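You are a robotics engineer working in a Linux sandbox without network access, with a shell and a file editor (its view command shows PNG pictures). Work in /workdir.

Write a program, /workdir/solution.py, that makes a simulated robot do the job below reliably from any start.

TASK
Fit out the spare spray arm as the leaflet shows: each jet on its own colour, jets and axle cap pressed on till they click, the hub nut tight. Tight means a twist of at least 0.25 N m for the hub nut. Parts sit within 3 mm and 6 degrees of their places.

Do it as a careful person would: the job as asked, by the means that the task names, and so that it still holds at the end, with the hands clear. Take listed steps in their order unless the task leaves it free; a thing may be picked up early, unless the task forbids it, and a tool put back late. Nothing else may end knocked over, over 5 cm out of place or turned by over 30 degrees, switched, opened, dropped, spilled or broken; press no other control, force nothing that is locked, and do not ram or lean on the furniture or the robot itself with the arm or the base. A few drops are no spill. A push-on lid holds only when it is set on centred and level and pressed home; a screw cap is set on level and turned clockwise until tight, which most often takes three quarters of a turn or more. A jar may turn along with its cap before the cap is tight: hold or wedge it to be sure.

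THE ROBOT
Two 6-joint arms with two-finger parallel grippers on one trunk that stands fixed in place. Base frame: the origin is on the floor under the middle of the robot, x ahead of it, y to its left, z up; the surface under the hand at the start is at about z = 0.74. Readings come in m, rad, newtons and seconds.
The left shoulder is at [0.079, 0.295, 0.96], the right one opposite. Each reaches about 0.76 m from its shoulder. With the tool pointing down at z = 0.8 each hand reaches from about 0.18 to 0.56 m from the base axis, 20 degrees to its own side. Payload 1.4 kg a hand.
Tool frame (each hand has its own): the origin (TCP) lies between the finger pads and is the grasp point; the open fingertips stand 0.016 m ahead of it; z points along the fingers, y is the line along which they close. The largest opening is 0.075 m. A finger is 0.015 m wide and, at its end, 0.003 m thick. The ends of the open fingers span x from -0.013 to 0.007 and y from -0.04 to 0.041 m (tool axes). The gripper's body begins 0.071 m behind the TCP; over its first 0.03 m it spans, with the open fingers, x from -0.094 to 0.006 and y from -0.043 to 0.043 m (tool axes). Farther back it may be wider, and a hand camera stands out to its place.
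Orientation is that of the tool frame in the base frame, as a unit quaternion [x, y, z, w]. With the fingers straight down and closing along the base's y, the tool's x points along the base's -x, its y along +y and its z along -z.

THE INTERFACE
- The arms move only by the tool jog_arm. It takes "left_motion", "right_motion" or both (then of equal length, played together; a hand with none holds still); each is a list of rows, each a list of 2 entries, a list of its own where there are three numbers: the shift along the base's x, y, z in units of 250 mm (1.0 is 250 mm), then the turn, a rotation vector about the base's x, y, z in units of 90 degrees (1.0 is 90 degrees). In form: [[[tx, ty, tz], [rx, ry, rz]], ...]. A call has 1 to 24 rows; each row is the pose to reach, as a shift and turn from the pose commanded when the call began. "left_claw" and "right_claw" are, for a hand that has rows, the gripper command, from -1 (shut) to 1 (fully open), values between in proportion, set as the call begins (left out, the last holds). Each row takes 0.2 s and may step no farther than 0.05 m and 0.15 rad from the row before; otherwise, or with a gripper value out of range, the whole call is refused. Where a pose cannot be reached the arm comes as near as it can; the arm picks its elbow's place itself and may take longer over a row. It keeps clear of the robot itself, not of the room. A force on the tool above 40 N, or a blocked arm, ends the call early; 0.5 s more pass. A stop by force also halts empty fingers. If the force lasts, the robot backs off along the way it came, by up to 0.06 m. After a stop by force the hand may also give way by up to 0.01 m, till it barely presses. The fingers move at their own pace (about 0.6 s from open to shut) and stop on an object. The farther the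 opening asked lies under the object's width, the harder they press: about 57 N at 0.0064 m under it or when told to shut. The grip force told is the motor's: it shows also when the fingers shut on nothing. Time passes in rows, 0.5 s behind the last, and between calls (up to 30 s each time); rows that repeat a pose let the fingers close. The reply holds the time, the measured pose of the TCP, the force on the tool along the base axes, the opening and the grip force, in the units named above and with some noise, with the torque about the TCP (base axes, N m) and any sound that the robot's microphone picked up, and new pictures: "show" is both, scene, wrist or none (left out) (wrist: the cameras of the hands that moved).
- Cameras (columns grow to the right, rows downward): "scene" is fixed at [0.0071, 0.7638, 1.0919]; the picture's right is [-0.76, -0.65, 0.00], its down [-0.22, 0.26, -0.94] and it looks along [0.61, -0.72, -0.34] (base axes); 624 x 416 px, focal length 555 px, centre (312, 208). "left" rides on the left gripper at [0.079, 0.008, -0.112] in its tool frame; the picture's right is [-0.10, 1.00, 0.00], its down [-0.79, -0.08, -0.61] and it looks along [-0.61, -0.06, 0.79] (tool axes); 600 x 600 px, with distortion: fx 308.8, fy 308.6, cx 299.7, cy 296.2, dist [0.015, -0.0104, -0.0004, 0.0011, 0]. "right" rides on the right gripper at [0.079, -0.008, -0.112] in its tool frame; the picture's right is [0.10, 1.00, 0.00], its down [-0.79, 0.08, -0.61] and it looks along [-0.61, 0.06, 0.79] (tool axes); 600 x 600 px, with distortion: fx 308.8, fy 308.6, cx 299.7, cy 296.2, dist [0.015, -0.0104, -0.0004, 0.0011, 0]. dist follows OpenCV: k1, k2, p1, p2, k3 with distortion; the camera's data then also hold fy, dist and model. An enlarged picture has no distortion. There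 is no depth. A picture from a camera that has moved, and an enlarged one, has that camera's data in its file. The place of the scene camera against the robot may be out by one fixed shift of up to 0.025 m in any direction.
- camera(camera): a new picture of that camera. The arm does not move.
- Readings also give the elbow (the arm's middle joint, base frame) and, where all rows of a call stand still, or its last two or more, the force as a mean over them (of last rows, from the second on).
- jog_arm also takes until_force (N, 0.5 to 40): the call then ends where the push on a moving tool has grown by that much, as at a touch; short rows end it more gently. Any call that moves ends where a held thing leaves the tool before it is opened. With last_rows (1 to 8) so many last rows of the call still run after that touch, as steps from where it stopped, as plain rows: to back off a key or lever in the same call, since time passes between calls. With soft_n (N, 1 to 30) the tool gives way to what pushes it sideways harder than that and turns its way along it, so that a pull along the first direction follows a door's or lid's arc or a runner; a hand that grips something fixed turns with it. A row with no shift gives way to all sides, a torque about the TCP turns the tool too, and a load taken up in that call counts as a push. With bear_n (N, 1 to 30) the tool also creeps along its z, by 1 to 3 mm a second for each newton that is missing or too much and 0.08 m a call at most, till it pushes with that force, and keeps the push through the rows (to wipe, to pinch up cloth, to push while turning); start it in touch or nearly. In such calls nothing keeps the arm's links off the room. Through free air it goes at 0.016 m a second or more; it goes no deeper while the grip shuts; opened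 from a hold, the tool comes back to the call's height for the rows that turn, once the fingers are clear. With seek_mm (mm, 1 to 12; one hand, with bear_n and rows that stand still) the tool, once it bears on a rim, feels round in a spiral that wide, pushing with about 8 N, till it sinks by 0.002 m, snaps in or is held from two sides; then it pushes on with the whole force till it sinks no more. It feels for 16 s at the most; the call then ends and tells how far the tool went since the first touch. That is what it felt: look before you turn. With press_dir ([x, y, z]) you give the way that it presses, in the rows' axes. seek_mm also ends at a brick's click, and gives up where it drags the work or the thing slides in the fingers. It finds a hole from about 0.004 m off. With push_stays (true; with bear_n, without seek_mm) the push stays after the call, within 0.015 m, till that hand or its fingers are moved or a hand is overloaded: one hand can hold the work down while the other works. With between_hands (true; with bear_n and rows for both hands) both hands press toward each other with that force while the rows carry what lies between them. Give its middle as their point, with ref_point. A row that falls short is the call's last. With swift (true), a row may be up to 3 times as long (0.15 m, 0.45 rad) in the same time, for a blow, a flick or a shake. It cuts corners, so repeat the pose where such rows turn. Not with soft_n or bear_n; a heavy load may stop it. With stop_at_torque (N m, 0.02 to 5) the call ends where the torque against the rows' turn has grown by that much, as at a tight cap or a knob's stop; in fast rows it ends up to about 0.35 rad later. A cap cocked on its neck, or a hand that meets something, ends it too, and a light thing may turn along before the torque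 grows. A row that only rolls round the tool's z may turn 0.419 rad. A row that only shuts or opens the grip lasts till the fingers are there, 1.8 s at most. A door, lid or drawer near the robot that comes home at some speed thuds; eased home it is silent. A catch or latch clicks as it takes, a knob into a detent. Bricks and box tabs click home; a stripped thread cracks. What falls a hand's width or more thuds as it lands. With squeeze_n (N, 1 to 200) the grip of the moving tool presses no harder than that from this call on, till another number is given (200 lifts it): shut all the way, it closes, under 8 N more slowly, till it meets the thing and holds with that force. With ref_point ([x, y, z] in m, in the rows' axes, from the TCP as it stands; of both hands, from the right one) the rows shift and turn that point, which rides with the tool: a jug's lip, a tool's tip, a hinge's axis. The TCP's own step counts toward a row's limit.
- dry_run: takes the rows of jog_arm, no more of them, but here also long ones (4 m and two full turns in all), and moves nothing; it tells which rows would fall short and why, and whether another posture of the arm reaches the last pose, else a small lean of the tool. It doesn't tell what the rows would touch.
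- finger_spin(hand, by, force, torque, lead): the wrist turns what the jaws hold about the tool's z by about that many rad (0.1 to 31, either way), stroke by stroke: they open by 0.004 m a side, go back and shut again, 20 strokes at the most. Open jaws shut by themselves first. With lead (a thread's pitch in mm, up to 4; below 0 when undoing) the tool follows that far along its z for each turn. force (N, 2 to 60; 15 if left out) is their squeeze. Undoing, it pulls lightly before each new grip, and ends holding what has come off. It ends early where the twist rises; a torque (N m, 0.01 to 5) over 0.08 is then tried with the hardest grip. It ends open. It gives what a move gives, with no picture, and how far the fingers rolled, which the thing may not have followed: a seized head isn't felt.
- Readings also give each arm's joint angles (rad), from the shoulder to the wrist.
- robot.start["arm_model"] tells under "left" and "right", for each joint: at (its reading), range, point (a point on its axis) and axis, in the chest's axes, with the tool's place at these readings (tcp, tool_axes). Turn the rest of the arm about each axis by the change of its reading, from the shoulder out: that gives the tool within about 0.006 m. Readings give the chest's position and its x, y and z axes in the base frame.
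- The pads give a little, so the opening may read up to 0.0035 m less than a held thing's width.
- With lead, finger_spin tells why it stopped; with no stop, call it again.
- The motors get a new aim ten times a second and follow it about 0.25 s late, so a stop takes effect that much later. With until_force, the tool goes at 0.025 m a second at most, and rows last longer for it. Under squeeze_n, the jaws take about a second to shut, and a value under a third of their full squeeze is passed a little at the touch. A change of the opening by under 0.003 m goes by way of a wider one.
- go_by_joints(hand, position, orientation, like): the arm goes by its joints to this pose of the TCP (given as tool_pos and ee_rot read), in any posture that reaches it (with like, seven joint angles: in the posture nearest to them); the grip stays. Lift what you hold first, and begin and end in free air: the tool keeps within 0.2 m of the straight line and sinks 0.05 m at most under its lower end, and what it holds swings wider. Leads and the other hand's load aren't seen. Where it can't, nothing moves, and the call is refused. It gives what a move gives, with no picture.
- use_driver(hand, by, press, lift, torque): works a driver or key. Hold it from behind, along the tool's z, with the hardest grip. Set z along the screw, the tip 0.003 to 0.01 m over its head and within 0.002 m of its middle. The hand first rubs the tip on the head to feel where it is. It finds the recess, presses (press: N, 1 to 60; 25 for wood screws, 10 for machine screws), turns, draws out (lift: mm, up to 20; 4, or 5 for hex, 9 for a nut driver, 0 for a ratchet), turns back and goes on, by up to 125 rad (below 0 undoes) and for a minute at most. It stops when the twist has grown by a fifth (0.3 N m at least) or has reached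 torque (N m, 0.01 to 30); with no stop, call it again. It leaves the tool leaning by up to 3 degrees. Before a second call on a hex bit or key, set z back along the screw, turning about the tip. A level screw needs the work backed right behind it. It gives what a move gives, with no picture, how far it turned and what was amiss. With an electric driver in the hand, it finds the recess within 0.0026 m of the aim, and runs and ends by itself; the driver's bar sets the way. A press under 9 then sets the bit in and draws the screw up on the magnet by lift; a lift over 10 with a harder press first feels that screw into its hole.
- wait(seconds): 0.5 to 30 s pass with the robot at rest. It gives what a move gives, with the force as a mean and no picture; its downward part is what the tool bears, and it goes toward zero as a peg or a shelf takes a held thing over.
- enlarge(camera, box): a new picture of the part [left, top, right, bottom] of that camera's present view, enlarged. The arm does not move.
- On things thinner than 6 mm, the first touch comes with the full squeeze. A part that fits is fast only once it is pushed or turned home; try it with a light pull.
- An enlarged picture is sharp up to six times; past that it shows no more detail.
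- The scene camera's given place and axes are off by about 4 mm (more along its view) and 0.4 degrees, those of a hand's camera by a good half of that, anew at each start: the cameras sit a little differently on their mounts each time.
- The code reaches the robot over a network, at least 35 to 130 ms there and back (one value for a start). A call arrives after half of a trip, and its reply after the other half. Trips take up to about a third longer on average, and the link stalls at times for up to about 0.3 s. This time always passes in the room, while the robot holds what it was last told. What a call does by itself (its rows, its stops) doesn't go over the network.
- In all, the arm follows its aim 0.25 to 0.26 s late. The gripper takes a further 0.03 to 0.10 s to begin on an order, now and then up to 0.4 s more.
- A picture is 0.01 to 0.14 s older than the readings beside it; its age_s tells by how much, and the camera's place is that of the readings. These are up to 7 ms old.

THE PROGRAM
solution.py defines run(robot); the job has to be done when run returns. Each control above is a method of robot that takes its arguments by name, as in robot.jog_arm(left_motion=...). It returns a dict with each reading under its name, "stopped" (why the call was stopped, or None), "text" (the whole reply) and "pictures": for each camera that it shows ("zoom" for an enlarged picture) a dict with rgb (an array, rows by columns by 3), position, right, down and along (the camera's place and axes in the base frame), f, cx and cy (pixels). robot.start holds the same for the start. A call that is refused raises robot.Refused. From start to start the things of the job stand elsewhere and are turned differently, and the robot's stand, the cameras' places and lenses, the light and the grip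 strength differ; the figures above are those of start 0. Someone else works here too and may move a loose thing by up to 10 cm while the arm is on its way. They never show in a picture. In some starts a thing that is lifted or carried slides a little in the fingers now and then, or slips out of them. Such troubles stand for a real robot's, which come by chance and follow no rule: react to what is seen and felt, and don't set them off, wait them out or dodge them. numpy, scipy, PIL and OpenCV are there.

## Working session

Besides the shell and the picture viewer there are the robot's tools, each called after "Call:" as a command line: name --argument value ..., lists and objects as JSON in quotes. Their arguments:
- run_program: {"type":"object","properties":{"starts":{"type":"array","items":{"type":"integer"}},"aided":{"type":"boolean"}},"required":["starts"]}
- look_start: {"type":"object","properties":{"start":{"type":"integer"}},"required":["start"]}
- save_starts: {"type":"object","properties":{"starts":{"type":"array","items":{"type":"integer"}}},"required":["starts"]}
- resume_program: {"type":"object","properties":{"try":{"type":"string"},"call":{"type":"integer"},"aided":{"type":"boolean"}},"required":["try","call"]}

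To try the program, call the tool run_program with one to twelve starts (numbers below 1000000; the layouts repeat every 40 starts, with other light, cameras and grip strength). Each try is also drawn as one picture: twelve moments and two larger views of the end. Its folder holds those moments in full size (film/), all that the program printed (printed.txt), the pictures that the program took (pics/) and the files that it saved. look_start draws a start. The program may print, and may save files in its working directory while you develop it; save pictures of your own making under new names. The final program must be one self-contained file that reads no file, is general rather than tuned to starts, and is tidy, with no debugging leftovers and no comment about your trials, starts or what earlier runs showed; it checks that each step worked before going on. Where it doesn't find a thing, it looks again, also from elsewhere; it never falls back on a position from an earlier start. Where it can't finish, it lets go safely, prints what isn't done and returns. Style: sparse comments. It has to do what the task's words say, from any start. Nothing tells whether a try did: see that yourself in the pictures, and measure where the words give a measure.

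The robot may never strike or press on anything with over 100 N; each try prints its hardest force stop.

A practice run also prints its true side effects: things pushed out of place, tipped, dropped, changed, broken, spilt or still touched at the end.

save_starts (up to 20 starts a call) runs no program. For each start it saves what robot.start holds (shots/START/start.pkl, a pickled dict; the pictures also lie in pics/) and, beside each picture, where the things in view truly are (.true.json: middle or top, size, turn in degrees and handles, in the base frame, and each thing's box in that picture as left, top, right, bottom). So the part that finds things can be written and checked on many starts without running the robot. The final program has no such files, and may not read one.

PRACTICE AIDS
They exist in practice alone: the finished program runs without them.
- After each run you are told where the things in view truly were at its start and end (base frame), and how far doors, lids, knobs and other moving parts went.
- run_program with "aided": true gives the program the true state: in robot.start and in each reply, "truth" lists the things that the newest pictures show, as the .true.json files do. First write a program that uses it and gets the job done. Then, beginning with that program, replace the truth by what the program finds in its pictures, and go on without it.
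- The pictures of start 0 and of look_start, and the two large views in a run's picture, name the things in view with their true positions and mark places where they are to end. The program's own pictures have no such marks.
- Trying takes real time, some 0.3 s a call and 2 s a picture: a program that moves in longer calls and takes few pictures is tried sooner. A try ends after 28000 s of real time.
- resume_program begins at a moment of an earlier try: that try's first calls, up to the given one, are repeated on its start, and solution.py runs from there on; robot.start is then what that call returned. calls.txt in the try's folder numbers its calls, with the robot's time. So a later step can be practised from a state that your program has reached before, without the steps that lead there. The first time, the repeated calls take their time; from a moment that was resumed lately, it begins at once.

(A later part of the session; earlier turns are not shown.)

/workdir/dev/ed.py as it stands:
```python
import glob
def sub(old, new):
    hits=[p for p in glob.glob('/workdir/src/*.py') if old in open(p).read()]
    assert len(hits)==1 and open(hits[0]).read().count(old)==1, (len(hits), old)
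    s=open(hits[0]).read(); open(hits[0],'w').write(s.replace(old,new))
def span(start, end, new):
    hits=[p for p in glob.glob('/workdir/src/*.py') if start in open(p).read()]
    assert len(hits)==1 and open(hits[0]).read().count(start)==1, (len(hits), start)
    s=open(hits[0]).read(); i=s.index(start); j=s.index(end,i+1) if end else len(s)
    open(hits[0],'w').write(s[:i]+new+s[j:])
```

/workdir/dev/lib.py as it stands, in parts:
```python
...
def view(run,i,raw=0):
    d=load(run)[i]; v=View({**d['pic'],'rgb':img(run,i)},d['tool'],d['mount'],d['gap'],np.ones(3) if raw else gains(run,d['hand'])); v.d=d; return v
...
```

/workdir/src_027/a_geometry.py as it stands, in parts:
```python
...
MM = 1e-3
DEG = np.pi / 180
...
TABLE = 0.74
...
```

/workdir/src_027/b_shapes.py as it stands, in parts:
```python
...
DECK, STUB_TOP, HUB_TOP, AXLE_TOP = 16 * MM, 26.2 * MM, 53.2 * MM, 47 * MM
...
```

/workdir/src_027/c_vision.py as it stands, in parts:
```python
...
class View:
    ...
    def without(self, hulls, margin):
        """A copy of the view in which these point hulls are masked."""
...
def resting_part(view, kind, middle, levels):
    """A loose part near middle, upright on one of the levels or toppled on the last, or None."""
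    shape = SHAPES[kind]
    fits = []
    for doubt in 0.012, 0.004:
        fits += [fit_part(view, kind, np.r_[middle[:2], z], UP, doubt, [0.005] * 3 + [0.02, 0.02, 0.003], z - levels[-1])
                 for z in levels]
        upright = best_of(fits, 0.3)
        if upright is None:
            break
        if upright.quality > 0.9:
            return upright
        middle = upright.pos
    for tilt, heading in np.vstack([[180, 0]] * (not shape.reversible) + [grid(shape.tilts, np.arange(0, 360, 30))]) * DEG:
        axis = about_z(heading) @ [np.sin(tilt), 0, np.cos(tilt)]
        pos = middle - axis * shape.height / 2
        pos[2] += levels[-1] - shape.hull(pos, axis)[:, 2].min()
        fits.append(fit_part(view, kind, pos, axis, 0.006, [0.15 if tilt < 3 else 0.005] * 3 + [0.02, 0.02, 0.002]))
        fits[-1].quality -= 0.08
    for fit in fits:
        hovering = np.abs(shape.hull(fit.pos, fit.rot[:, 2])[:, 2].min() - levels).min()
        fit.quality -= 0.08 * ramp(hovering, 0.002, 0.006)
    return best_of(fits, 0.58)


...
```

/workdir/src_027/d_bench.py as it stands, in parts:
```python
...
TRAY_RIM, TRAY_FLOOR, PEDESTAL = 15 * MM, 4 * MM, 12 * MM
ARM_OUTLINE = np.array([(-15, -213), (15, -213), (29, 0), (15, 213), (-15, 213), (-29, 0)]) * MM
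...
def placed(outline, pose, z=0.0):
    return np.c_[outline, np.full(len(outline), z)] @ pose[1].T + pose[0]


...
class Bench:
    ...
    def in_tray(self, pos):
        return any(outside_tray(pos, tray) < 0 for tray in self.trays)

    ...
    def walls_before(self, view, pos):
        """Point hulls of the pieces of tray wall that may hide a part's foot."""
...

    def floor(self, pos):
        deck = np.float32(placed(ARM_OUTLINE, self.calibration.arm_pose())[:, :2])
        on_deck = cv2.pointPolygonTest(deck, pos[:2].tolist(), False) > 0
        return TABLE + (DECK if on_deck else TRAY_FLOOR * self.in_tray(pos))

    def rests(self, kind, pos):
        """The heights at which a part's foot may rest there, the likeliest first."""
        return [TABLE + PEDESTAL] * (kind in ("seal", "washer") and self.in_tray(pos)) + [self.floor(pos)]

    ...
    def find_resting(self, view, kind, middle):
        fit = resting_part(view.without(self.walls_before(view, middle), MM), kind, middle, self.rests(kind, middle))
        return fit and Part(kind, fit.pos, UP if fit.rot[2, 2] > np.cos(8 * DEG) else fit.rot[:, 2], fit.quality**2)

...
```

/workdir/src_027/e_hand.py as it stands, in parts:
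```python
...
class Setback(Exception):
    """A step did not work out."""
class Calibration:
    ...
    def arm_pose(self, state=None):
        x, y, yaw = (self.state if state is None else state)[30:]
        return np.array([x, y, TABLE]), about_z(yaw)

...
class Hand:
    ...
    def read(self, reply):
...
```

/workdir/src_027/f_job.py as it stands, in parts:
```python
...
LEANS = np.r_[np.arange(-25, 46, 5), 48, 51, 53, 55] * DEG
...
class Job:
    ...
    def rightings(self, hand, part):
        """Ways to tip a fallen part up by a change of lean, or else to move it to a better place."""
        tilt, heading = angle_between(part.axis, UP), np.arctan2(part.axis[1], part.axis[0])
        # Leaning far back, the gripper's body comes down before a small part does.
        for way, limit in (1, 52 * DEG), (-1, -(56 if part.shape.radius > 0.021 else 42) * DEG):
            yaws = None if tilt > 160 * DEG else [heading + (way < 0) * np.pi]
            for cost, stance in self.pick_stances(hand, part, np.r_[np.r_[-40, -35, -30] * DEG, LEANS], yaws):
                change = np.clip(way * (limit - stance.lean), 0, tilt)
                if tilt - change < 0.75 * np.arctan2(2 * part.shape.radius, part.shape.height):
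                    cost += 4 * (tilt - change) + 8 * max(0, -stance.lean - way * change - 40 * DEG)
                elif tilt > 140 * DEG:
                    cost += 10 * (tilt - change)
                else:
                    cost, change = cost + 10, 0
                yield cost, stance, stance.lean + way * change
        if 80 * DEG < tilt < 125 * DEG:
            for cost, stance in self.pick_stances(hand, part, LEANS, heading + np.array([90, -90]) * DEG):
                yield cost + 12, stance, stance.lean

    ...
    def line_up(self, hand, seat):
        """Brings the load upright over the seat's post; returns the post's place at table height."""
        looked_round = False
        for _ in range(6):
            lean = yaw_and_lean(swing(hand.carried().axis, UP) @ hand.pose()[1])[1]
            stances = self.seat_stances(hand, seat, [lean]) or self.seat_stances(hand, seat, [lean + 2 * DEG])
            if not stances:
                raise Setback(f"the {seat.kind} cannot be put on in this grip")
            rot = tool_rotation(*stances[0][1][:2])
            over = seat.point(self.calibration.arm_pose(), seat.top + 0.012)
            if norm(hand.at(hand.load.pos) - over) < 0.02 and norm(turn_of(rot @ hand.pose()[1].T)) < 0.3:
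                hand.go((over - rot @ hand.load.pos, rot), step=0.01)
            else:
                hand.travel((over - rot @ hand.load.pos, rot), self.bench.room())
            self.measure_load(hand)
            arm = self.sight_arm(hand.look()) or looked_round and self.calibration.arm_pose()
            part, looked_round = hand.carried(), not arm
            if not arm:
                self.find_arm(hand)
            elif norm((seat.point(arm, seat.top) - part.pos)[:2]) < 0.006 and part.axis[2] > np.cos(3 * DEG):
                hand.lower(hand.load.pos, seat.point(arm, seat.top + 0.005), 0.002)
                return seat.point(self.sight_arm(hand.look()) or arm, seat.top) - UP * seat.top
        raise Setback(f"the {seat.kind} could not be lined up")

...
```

```bash
cd /workdir/dev; cat > /tmp/e1.py <<'EOF'
from ed import *
sub("for way, limit in (1, 52 * DEG), (-1, -(56 if part.shape.radius > 0.021 else 42) * DEG):",
    "for way, limit in (1, 52 * DEG), (-1, -(50 if part.shape.radius > 0.021 else 35) * DEG):")
sub("np.r_[np.r_[-40, -35, -30] * DEG, LEANS]", "np.r_[-35 * DEG, -30 * DEG, LEANS]")
sub("8 * max(0, -stance.lean - way * change - 40 * DEG)", "8 * max(0, -stance.lean - way * change - 30 * DEG)")
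sub("""            if not stances:
                raise Setback(f"the {seat.kind} cannot be put on in this grip")""",
"""            if not stances or not -35 * DEG < lean < 55 * DEG:
                raise Setback(f"the {seat.kind} cannot be put on in this grip")""")
sub("""    def floor(self, pos):
        deck = np.float32(placed(ARM_OUTLINE, self.calibration.arm_pose())[:, :2])
        on_deck = cv2.pointPolygonTest(deck, pos[:2].tolist(), False) > 0
        return TABLE + (DECK if on_deck else TRAY_FLOOR * self.in_tray(pos))
""", """    def within_deck(self, pos):
        deck = np.float32(placed(ARM_OUTLINE, self.calibration.arm_pose())[:, :2])
        return cv2.pointPolygonTest(deck, pos[:2].tolist(), True)

    def floor(self, pos):
        return TABLE + (DECK if self.within_deck(pos) > 0 else TRAY_FLOOR * self.in_tray(pos))
""")
sub("""        fit = resting_part(view.without(self.walls_before(view, middle), MM), kind, middle, self.rests(kind, middle))
""", """        within = self.within_deck(middle)
        levels = [TABLE + DECK * (within <= 0)] * (abs(within) < 0.02) + self.rests(kind, middle)
        fit = resting_part(view.without(self.walls_before(view, middle), MM), kind, middle, levels)
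""")
sub("""[0.005] * 3 + [0.02, 0.02, 0.003], z - levels[-1])
                 for z in levels]""", """[0.005] * 3 + [0.02, 0.02, 0.003],
                          max(z - levels[-1], 0) * shape.reversible) for z in levels]""")
EOF
python3 - <<'EOF'
import sys; sys.path.insert(0,'/workdir/dev'); exec(open('/tmp/e1.py').read())
EOF
cat plan2.py; cat plan.py | head -60; cat drop.py
```

```text
# fallen parts: python3 plan2.py N
from plan import *
CASES=[('red jet',90),('red jet',118),('red jet',180),('cap',90),('cap',180),('bush',180),('bush',115),('nut',90),('disc',180),('disc',165)]
def settle(p):
    t=angle_between(p.axis,UP)/DEG; sh=p.shape; crit={'bush':77}.get(p.kind,np.arctan2(2*sh.radius,sh.height)/DEG)
    if sh.reversible and t>90: t=180-t; p.axis=-p.axis
    t=0 if t<crit else min([x for x in sh.tilts if x>80]+[180],key=lambda x:abs(x-t))
    h=np.arctan2(p.axis[1],p.axis[0]); m=p.middle()
    p.axis=UP if t==0 else about_z(h)@[np.sin(t*DEG),0,np.cos(t*DEG)]; p.pos=m-p.axis*sh.height/2; p.pos[2]+=TABLE-p.hull()[:,2].min(); return t
_sd=J.set_down
def sd(s,*a): p=_sd(s,*a); s.R.log.append('->%d'%settle(p)); return p
J.set_down=sd
def two(n):
    R,j=make(n); rng=np.random.default_rng(n+5); kind,tilt=CASES[n%len(CASES)]; B=j.bench
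    ps=[p for p in B.parts if p.kind==kind]
    if not ps: return ''
    p=ps[0]; B.parts=[q for q in B.parts if q is p or q.kind!=kind]
    p.axis=about_z(rng.uniform(0,6.3))@[np.sin(tilt*DEG),0,np.cos(tilt*DEG)]; z=B.floor(p.pos); p.pos[2]+=z-p.hull()[:,2].min()
    head='%d %s %d %s'%(n,kind,tilt,mm(p.pos))
    try:
        for h in j.hands: j.park(h)
        j.fetch([s for s in B.seats if s.kind==kind][0]); R.log.append('OK')
    except Setback as e: R.log.append('SETBACK %s'%e)
    except Exception: R.log.append(traceback.format_exc())
    out=[]
    for l in R.log:
        w=l.replace(kind,'').split()
        w=' '.join(w[1:5]+w[7:8]) if w[0]=='pick' else [x for x in w if x[0]=='l'][0] if w[0]=='setdown' else l[:50]
        if not out or w[:12]!=out[-1][:12]: out.append(w)
    return head+': '+' | '.join(out)+'\n'
if __name__=='__main__':
    cv2.setNumThreads(1)
    for o in multiprocessing.Pool(2).imap(two,eval(sys.argv[1])): print(o,end='',flush=True)
# kinematic dry run of the whole job with the truth for eyes: python3 plan.py starts [-v]
from lib import *
import multiprocessing, time, traceback
K={v:k for k,v in NAME.items()}
def st(s): return '(y%d l%d s%.1f r%d)'%(s.yaw/DEG,s.lean/DEG,s.slide*1e3,s.roll/DEG)
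class Fake:
    class Refused(Exception): pass
    def __init__(s,n):
        s.start=pickle.load(open(f'/workdir/shots/{n%40}/start.pkl','rb')); s.now=dict(s.start); s.t=0; s.calls=0; s.log=[]; s.where=''
    def jog_arm(s,**k):
        for h in s.job.hands:
            if h.name+'_motion' not in k: continue
            s.now['text']=''; last=h.command; s.calls+=1; s.t+=.6
            if h.name+'_claw' in k: s.now[h.name+'_finger_gap']=(k[h.name+'_claw']+1)*.0375 or s.width-.0015
            room=s.room; pts=h.outline([s.now[h.name+'_finger_gap']]); worst=0
            for t,r in k[h.name+'_motion']:
                p,R=h.command[0]+np.array(t)*.25,turn(np.array(r)*np.pi/2)@h.command[1]; s.t+=.2
                if norm(p-last[0])>.05 or norm(turn_of(R@last[1].T))>.15: s.log.append('REFUSED '+s.where)
                L=leeway(p,R,h.side)
                if (L<[-.0015,-.03,-.003]).any(): s.log.append('LIMIT %s %s slack%.1f stop%.2f gap%.1f'%(h.name[0],s.where,L[0]*1e3,L[1],L[2]*1e3))
                last=p,R; P,Q=true_pose(p,R,h.side,s.job.calibration.errors(h.side)); c=pts@Q.T+P
                if room is not None:
                    d=TABLE+room[cells(c)]-c[:,2]
                    if d.max()>worst: worst=d.max(); at=mm(pts[d.argmax()]),mm(c[d.argmax()])
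            if worst>.001: s.log.append('HIT %s %s %.1f %s'%(h.name[0],s.where,worst*1e3,at))
            s.now[h.name+'_tool_pos']=p; s.now[h.name+'_ee_rot']=Rotation.from_matrix(R).as_quat(); s.now[h.name+'_contact_force']=[0,0,0]
        return dict(s.now,stopped=None)
def lower(self,point,goal,step,force=7,until=None):
    pos,rot=self.pose(); low=(np.vstack([self.outline([.02])]+([self.load.hull()] if self.load else []))@rot.T+pos)[:,2].min()
    miss=goal-self.at(point); miss[2]=max(miss[2],TABLE+.0002-low); self.go((pos+miss,rot)); return True
Hand.lower=lower; Hand.look=lambda s:s.wide; Bench.scan=lambda *a:None
class J(Job):
    def examine(s,h,p): pass
    def measure_load(s,h): pass
    def sight_arm(s,v,expected=True): return s.calibration.arm_pose()
    def height_on(s,h,seat,arm): return seat.foot
    def stroke(s,hand,centre,home,angle,twist):
        Job.stroke(s,hand,centre,home,angle,twist); return 1
    def push_home(s,hand,seat,base):
        s.R.room=None; hand.lower(hand.load.pos,base+UP*seat.stop,0); s.let_go(hand,seat.top-seat.stop+.025); seat.filled=True; seat.clicked=seat.clicks; return True
    def inspect(s,seat):
        p=seat.point(s.calibration.arm_pose(),0); h=s.nearest_hand(p); room=s.bench.room()
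        n=[h.vantage(p,.21,room,a*DEG) is not None for a in (0,30,-30)]
        if not n[0]: s.R.log.append('NOVANTAGE %s %s'%(seat.kind,n))
        return s.active,seat.stop
    def pick(s,hand,part,stance):
        s.R.width=min(part.width,np.ptp(part.hull()@part.grip_pose(stance)[1][:,1])); s.R.where='pick '+part.kind; s.R.room=s.bench.heights(part)
        pose=part.grip_pose(stance); room=s.bench.room_round(part)
        c=room.cost(hand.outline(np.linspace(part.width,s.pick_opening(part),1 if stance.roll else 3))@pose[1].T+pose[0]); L=hand.leeway(*pose)
        if c>1 or hand.strain(pose)>.6 or stance.roll or part.axis is not UP or V: s.R.log.append('pick %s %s r%.3f %s room%.1f slack%.1f gap%.0f rise%.1f'%(part.kind,hand.name[0],hand.distance(part.pos),st(stance),c,L[0]*1e3,L[2]*1e3,pad_rise(stance.lean,stance.slide)*1e3))
        Job.pick(s,hand,part,stance); s.R.where='carry '+part.kind
    def set_down(s,hand,taker,lean=None):
        s.R.where='set_down'; p=Job.set_down(s,hand,taker,lean); s.R.log.append('setdown %s %s l%d ax%s'%(p.kind,mm(p.pos[:2]),(lean or 0)/DEG,p.axis)); s.R.where='after set_down'; return p
    def fetch(s,seat):
        s.R.where='fetch '+seat.kind; s.R.room=s.bench.heights(); return Job.fetch(s,seat)
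    def take_hold(s,hand,part,stance):
        s.R.width=part.width; s.R.room=None; s.R.where='nut'; return Job.take_hold(s,hand,part,stance)
    def plan_strokes(s,*a):
        r=Job.plan_strokes(s,*a)
        if r[1]-r[2]<1.2 or r[0]>.4 or V: s.R.log.append('strokes l%d %d..%d'%tuple(np.array(r)/DEG))

# ---- experiment: drop every part once on its way
class GiveUp(Exception): pass
RNG = [None]
_lu = Job.line_up
def line_up(self, hand, seat):
    if not hasattr(seat, 'dropped'):
        seat.dropped = True
        lean = yaw_and_lean(hand.pose()[1])[1]; st = self.seat_stances(hand, seat, [lean])
        rot = tool_rotation(*st[0][1][:2]) if st else hand.pose()[1]
        route = hand.route((seat.point(self.calibration.arm_pose(), seat.top + 0.012) - rot @ hand.load.pos, rot), self.bench.room())
        k = int(RNG[0].integers(1, max(2, len(route) - 3)))
        hand.go(*route[:k]); log('DROP', seat.kind, mm(hand.carried().pos), 'c%d' % STATE['calls'])
        hand.glide([hand.motor(*p) for p in route[k:k + 1]], opening=hand.gap + 0.012); hand.grip(0); hand.check_load()
    return _lu(self, hand, seat)
Job.line_up = line_up
_se = Job.search
def search(self, seat):
    if STATE['calls'] > STATE['limit']: raise GiveUp()
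    return _se(self, seat)
Job.search = search
Job.tighten = lambda self, seat: None
def work(self):
    RNG[0] = np.random.default_rng(int(self.hands[0].wide.raw.sum()))
    self.survey(); S = self.bench.seats
    for seat in [S[i] for i in sorted(RNG[0].choice(7, 3, replace=False))] + S[7:]:
        STATE['limit'] = STATE['calls'] + 170; c0 = STATE['calls']
        try: self.fill(seat); log('RESULT ok', seat.kind, STATE['calls'] - c0)
        except (GiveUp, Setback): log('RESULT FAIL', seat.kind, 'v%d' % len(VIEWS)); self.free_hands()
        if seat.kind == 'nut': seat.level = seat.stop
        self.sweeps = 0
Job.work = work
```

```bash
cd /workdir; cat src/*.py dev/dbg.py > solution.py; cd dev; export OMP_NUM_THREADS=1 OPENBLAS_NUM_THREADS=1; time python3 plan2.py 'range(30)' | cut -c1-260; python3 plan.py "[13]" | cut -c1-200
```

```text
0 red jet 90 [349. 441. 748.]: l r0.322 (y-69 l-10 room0.2 | l51 | ->0 | OK
1 red jet 118 [353.  116.  752.1]: r r0.509 (y14 l51 room0.0 | l-34 | ->0 | OK
2 red jet 180 [677. 385. 756.]: l r0.623 (y-22 l55 room0.0 | l-35 | ->90 | r r0.423 (y45 l-5 room0.0 | l52 | ->0 | OK
3 cap 90 [ 569.  -355.   754.9]: r r0.512 (y298 l35 room0.1 | l-35 | ->0 | OK
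4 cap 180 [ 363. -429.  759.]: r r0.329 (y0 l-35 room0.6 | l52 | ->90 | r r0.378 (y-55 l-14 room0.0 | l52 | ->0 | OK
5 bush 180 [535. 269. 756.]: l r0.476 (y-3 l55 room0.0 | l-50 | ->0 | OK
6 bush 115 [433.  362.  765.2]: l r0.378 (y46 l-14 room0.0 | l52 | ->0 | OK
7 nut 90 [427.  430.  764.6]: l r0.389 (y90 l-20 room0.0 | l51 | ->0 | OK
8 disc 180 [ 575.  -364.   753.2]: r r0.519 (y12 l53 room0.0 | HIT r set_down 1.2 (array([-77.,  40., -60.]), arr | l-50 | ->165 | r r0.433 (y11 l55 room0.0 | l-50 | ->165 | r r0.433 (y11 l55 room0.0 | l-50 | ->165 | r r0.433 (y11 l55 room0.0 | l-50 | ->165 | 
9 disc 165 [ 377. -497.  760.]: r r0.373 (y-20 l48 room0.0 | l-50 | ->165 | r r0.374 (y8 l55 room0.0 | l-50 | ->165 | r r0.374 (y8 l55 room0.0 | l-50 | ->165 | r r0.374 (y8 l55 room0.0 | l-50 | ->165 | r r0.374 (y8 l55 room0.0 | l-50 | ->165 | r r0.374 (y8 l55
10 red jet 90 [237. -24. 748.]: r r0.328 (y70 l-25 room0.0 | l-25 | ->90 | l r0.475 (y308 l35 room0.0 | l-35 | ->0 | OK
11 red jet 118 [452.  144.  756.2]: l r0.422 (y-65 l25 room3.8 | HIT l pick red jet 4.1 (array([ -4.2, -17. ,  15.9 | l25 | ->90 | r r0.408 (y40 l35 room0.0 | l-35 | ->0 | OK
12 red jet 180 [337.  97. 756.]: r r0.484 (y35 l55 room0.0 | l-35 | ->90 | r r0.380 (y-65 l-14 room0.0 | l52 | ->0 | OK
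13 cap 90 [ 291.  -214.   750.9]: r r0.246 (y144 l-5 room0.0 | l52 | ->0 | OK
14 cap 180 [ 304. -502.  759.]: r r0.317 (y-50 l-29 room0.0 | l52 | ->90 | r r0.378 (y-51 l-10 room0.0 | l51 | ->0 | OK
15 bush 180 [323.  93. 752.]: r r0.473 (y56 l55 room0.0 | l-50 | ->0 | OK
16 bush 115 [245.  318.  760.9]: l r0.186 (y11 l-5 room0.0 | l-5 | ->115 | l r0.380 (y-129 l-14 room0.0 | l52 | ->0 | OK
17 nut 90 [421.  194.  760.6]: l r0.376 (y312 l35 room0.0 | l-35 | ->0 | OK
18 disc 180 [ 386.  -349.   753.2]: r r0.330 (y-8 l55 room0.0 | l-50 | ->0 | OK
19 disc 165 [ 595.  -340.   756.1]: r r0.536 (y16 l48 room0.1 | l-50 | ->165 | r r0.317 (y55 l55 room0.0 | l-50 | ->0 | OK
20 red jet 90 [341.  286.  751.9]: l r0.281 (y58 l-5 room0.2 | l52 | ->0 | OK
21 red jet 118 [244.  350.  752.2]: l r0.191 (y357 l-14 room0.3 | l-14 | ->118 | l r0.380 (y-131 l-35 room0.0 | l52 | ->0 | OK
22 red jet 180 [592.  69. 756.]: r r0.647 (y10 l55 room0.5 | l-35 | ->90 | r r0.368 (y-82 l-14 room0.0 | l52 | ->0 | OK
23 cap 90 [ 310.  -214.   750.9]: r r0.264 (y-52 l0 room0.9 | l52 | ->0 | OK
24 cap 180 [ 708. -383.  755.]: r r0.653 (y-37 l55 room0.0 | l-35 | ->90 | r r0.380 (y-60 l-14 room0.0 | l52 | ->0 | OK
25 bush 180 [674.  72. 752.]: l r0.655 (y0 l48 room0.0 | l-50 | ->115 | l r0.448 (y52 l-14 room0.0 | l52 | ->0 | OK
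26 bush 115 [353.  519.  760.8]: l r0.366 (y-33 l-14 room0.6 | l52 | ->0 | OK
27 nut 90 [421.  346.  764.4]: l r0.364 (y57 l-20 room0.1 | l51 | ->0 | OK
28 disc 180 [ 437.  -451.   757.2]: r r0.406 (y-80 l48 room0.0 | l-50 | ->165 | r r0.381 (y11 l55 room0.0 | l-50 | ->165 | r r0.381 (y11 l55 room0.0 | l-50 | ->165 | r r0.381 (y11 l55 room0.0 | l-50 | ->165 | r r0.381 (y11 l55 room0.0 | l-50 | ->165 | r r0.381
29 disc 165 [ 540.  -482.   760.1]: r r0.513 (y-6 l55 room0.0 | l-50 | ->165 | r r0.354 (y23 l55 room0.0 | l-50 | ->165 | r r0.354 (y23 l55 room0.0 | l-50 | ->165 | r r0.354 (y23 l55 room0.0 | l-50 | ->165 | r r0.354 (y23 l55 room0.0 | l-50 | ->165 | r r0.354 
13 t419 cpu37
   pick red jet l r0.524 (y80 l10 s0.0 r0) room13.7 slack14.2 gap349 rise1.3
   setdown red jet [382.8  99.8] l10 ax[-0.47 -0.73 -0.5 ]
   pick red jet l r0.380 (y-122 l-35 s0.0 r0) room0.0 slack113.1 gap103 rise1.4
   setdown red jet [375.   95.7] l52 ax[0. 0. 1.]
   setdown red jet [329.   4.] l20 ax[0. 0. 1.]
real	1m27.946s
user	2m44.742s
sys	0m6.272s
```

```bash
cd /workdir/dev; python3 - <<'EOF'
from ed import *
sub("-(50 if part.shape.radius > 0.021 else 35) * DEG", '-(56 if part.kind == "disc" else 35) * DEG')
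EOF
cd /workdir; cat src/*.py dev/dbg.py > solution.py; cp -r src src_028; cat dev/sum.sh; ls runs | grep -E "start(13|53)$"; grep -n "red jet" runs/026_start53/log.txt | head -30 | cut -c1-200
```

```text
#!/bin/bash
# sum.sh NNN : one block per start
for d in /workdir/runs/$1_*; do echo "== $(basename $d) $(grep -E '^(DONE|END)' $d/log.txt | tr '\n' ' ') setdowns $(grep -c '>set_down' $d/log.txt) pushfail $(grep -cE 'push_home.*= False' $d/log.txt) again $(grep -c '>press_again' $d/log.txt) noarm $(grep -cE 'sight_arm v[0-9]{2,3} = None' $d/log.txt)"; grep -E '^(SETBACK|CRASH|[A-Za-z]*Error)' $d/log.txt | sed -E 's/SETBACK in //; s/\([-0-9.,]*\)//g' | cut -c1-${3:-140} | head -${2:-5}; done
011_start13
014_start13
022_start13
026_start53
40:survey  = None [seal(416.5,309.9,750.7) w0.95 red jet(598.6,161.9,740.9) w0.95 yellow jet(351.9,-177.0,740.2) w0.94 blue jet(645.2,-258.0,740.1) w0.92 disc(391.8,-214.0,741.1) w0.92 washer(483.8,-2
41:>fill seat[red jet 195] t80 c39
42: plan_pick red jet(598.6,161.9,740.9) w0.95 seat[red jet 195] = [L (y-14 l20 s0.0 r0) None] 
45: resting_part v19 red jet (576.6,230.4,740.0) [0.740] = fit(579.3,235.6,755.0)(-0.49,-0.72,-0.49) s1.00 n101 q0.92 
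47: resting_part v20 red jet (600.2,163.0,748.9) [0.740] = fit(599.2,163.6,740.1)(-0.00,-0.00,1.00) s0.98 n132 q0.98 
48: plan_pick red jet(599.2,163.6,740.1) w1.00 seat[red jet 195] [L (y-14 l20 s0.0 r0)] = [L (y-14 l20 s0.0 r0) None] 
49: >pick L red jet(599.2,163.6,740.1) w1.00 (y-14 l20 s0.0 r0) t111 c45
56:  held_part v21 red jet (474.4,203.9,780.9) (-1.7,2.6,1000.0) = fit(475.6,204.1,783.6)(0.00,-0.00,1.00) s1.00 n73 q1.00 
57: measure_load L = None red jet(2.3,0.0,18.3)(-0.34,-0.00,-0.94) w1.00
77: push_home L seat[red jet 195] (473.8,206.1,739.8) = True TRUE(1.0,-0.0,18.0) tilt0 yaw-59 arm(480.0,14.0)0
79:  part_on_post v25 red jet (474.9,205.7,758.6) 0.008 = fit(474.8,205.9,758.6)(-0.01,-0.00,1.00) s0.95 n111 q0.95 
80: height_on L seat[red jet 195] [(472.7,10.7,740.4) R(0.1,-0.1,-0.7)] = 0.018 h18.0 TRUE(1.0,-0.0,18.0) tilt0 yaw-59 arm(480.0,14.0)0
262:>fill seat[red jet -197] t317 c229
263: plan_pick red jet(575.4,229.9,740.0) w0.68 seat[red jet -197] = [L (y-10 l15 s0.0 r0) 0.262] 
266: resting_part v61 red jet (573.9,232.0,740.0) [0.740] = fit(576.6,237.3,753.3)(-0.49,-0.73,-0.48) s0.82 n124 q0.79 
268: resting_part v62 red jet (572.6,231.4,748.0) [0.740] = fit(578.0,238.4,752.5)(-0.48,-0.72,-0.51) s0.97 n146 q0.90 
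269: plan_pick red jet(578.0,238.4,752.5)(-0.48,-0.72,-0.51) w1.00 seat[red jet -197] [L (y-10 l15 s0.0 r0)] = [L (y56 l35 s0.0 r0) -1.012] 
271: resting_part v63 red jet (574.1,232.7,748.5) [0.740] = fit(577.8,238.2,752.5)(-0.48,-0.71,-0.51) s1.00 n127 q0.92 
272: plan_pick red jet(577.8,238.2,752.5)(-0.48,-0.71,-0.51) w1.00 seat[red jet -197] [L (y56 l35 s0.0 r0)] = [L (y56 l35 s0.0 r0) -1.012] 
273: >pick L red jet(577.8,238.2,752.5)(-0.48,-0.71,-0.51) w1.00 (y56 l35 s0.0 r0) t340 c237
287: plan_pick red jet(362.6,69.0,740.0) w1.00 seat[red jet -197] = [R (y31 l5 s0.0 r0) None] 
291: resting_part v65 red jet (362.6,69.0,748.0) [0.740] = None 
296: plan_pick red jet(354.7,16.5,742.8) w0.54 seat[red jet -197] = [R (y37 l5 s0.0 r0) None] 
300: resting_part v68 red jet (353.9,19.6,750.8) [0.740] = fit(351.5,19.1,745.1)(0.00,0.00,1.00) s0.78 n112 q0.84 
303: plan_pick red jet(351.5,19.1,745.1) w1.00 seat[red jet -197] [R (y37 l5 s0.0 r0)] = [R (y38 l5 s0.0 r0) None] 
304: >pick R red jet(351.5,19.1,745.1) w1.00 (y38 l5 s0.0 r0) t414 c267
312:  held_part v69 red jet (470.4,-186.3,778.8) (0.6,3.0,1000.0) = fit(469.5,-186.5,782.2)(-0.23,-0.07,0.97) s0.72 n63 q0.71 
313: measure_load R = None red jet(1.0,-0.0,16.5)(0.15,-0.01,-0.99) w1.00
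316:  held_part v71 red jet (472.9,-186.0,779.5) (-5.7,2.7,1000.0) = fit(472.7,-186.0,780.0)(-0.01,-0.01,1.00) s0.72 n63 q0.72 
317: measure_load R = None red jet(1.2,-0.1,16.1)(0.16,-0.01,-0.99) w1.00
```

Call:
look_start --start 13

```text
clock: 0.0
left_tool_pos: [0.318, 0.2356, 0.9609]
left_ee_rot: [0.003, 1.0, 0.002, 0.002]
left_contact_force: [-0.3, -0.2, 0.0]
left_moment: [-0.01, -0.05, -0.01]
left_finger_gap: 0.075
left_grasp_force: 0.0
left_joint angles: [0.213, 0.14, 0.0, 1.751, 1.248, 1.574, 0.208]
left_elbow: [0.1152, 0.2881, 1.2209]
right_tool_pos: [0.2666, -0.0625, 0.9979]
right_ee_rot: [-0.003, 1.0, 0.001, 0.002]
right_contact_force: [-0.5, -0.2, -0.2]
right_moment: [0.02, -0.04, -0.02]
right_finger_gap: 0.075
right_grasp_force: 0.0
right_joint angles: [0.759, 0.283, 0.0, 1.431, 1.426, 1.573, 0.756]
right_elbow: [0.128, -0.2359, 1.214]
chest position: [-0.0, -0.0, 0.96]
chest axes: [[1.0, 0.0, 0.0], [0.0, 1.0, 0.0], [0.0, 0.0, 1.0]]
pictures: runs/028_start13/pics/000_scene.png, runs/028_start13/pics/000_right.png, runs/028_start13/pics/000_left.png
```

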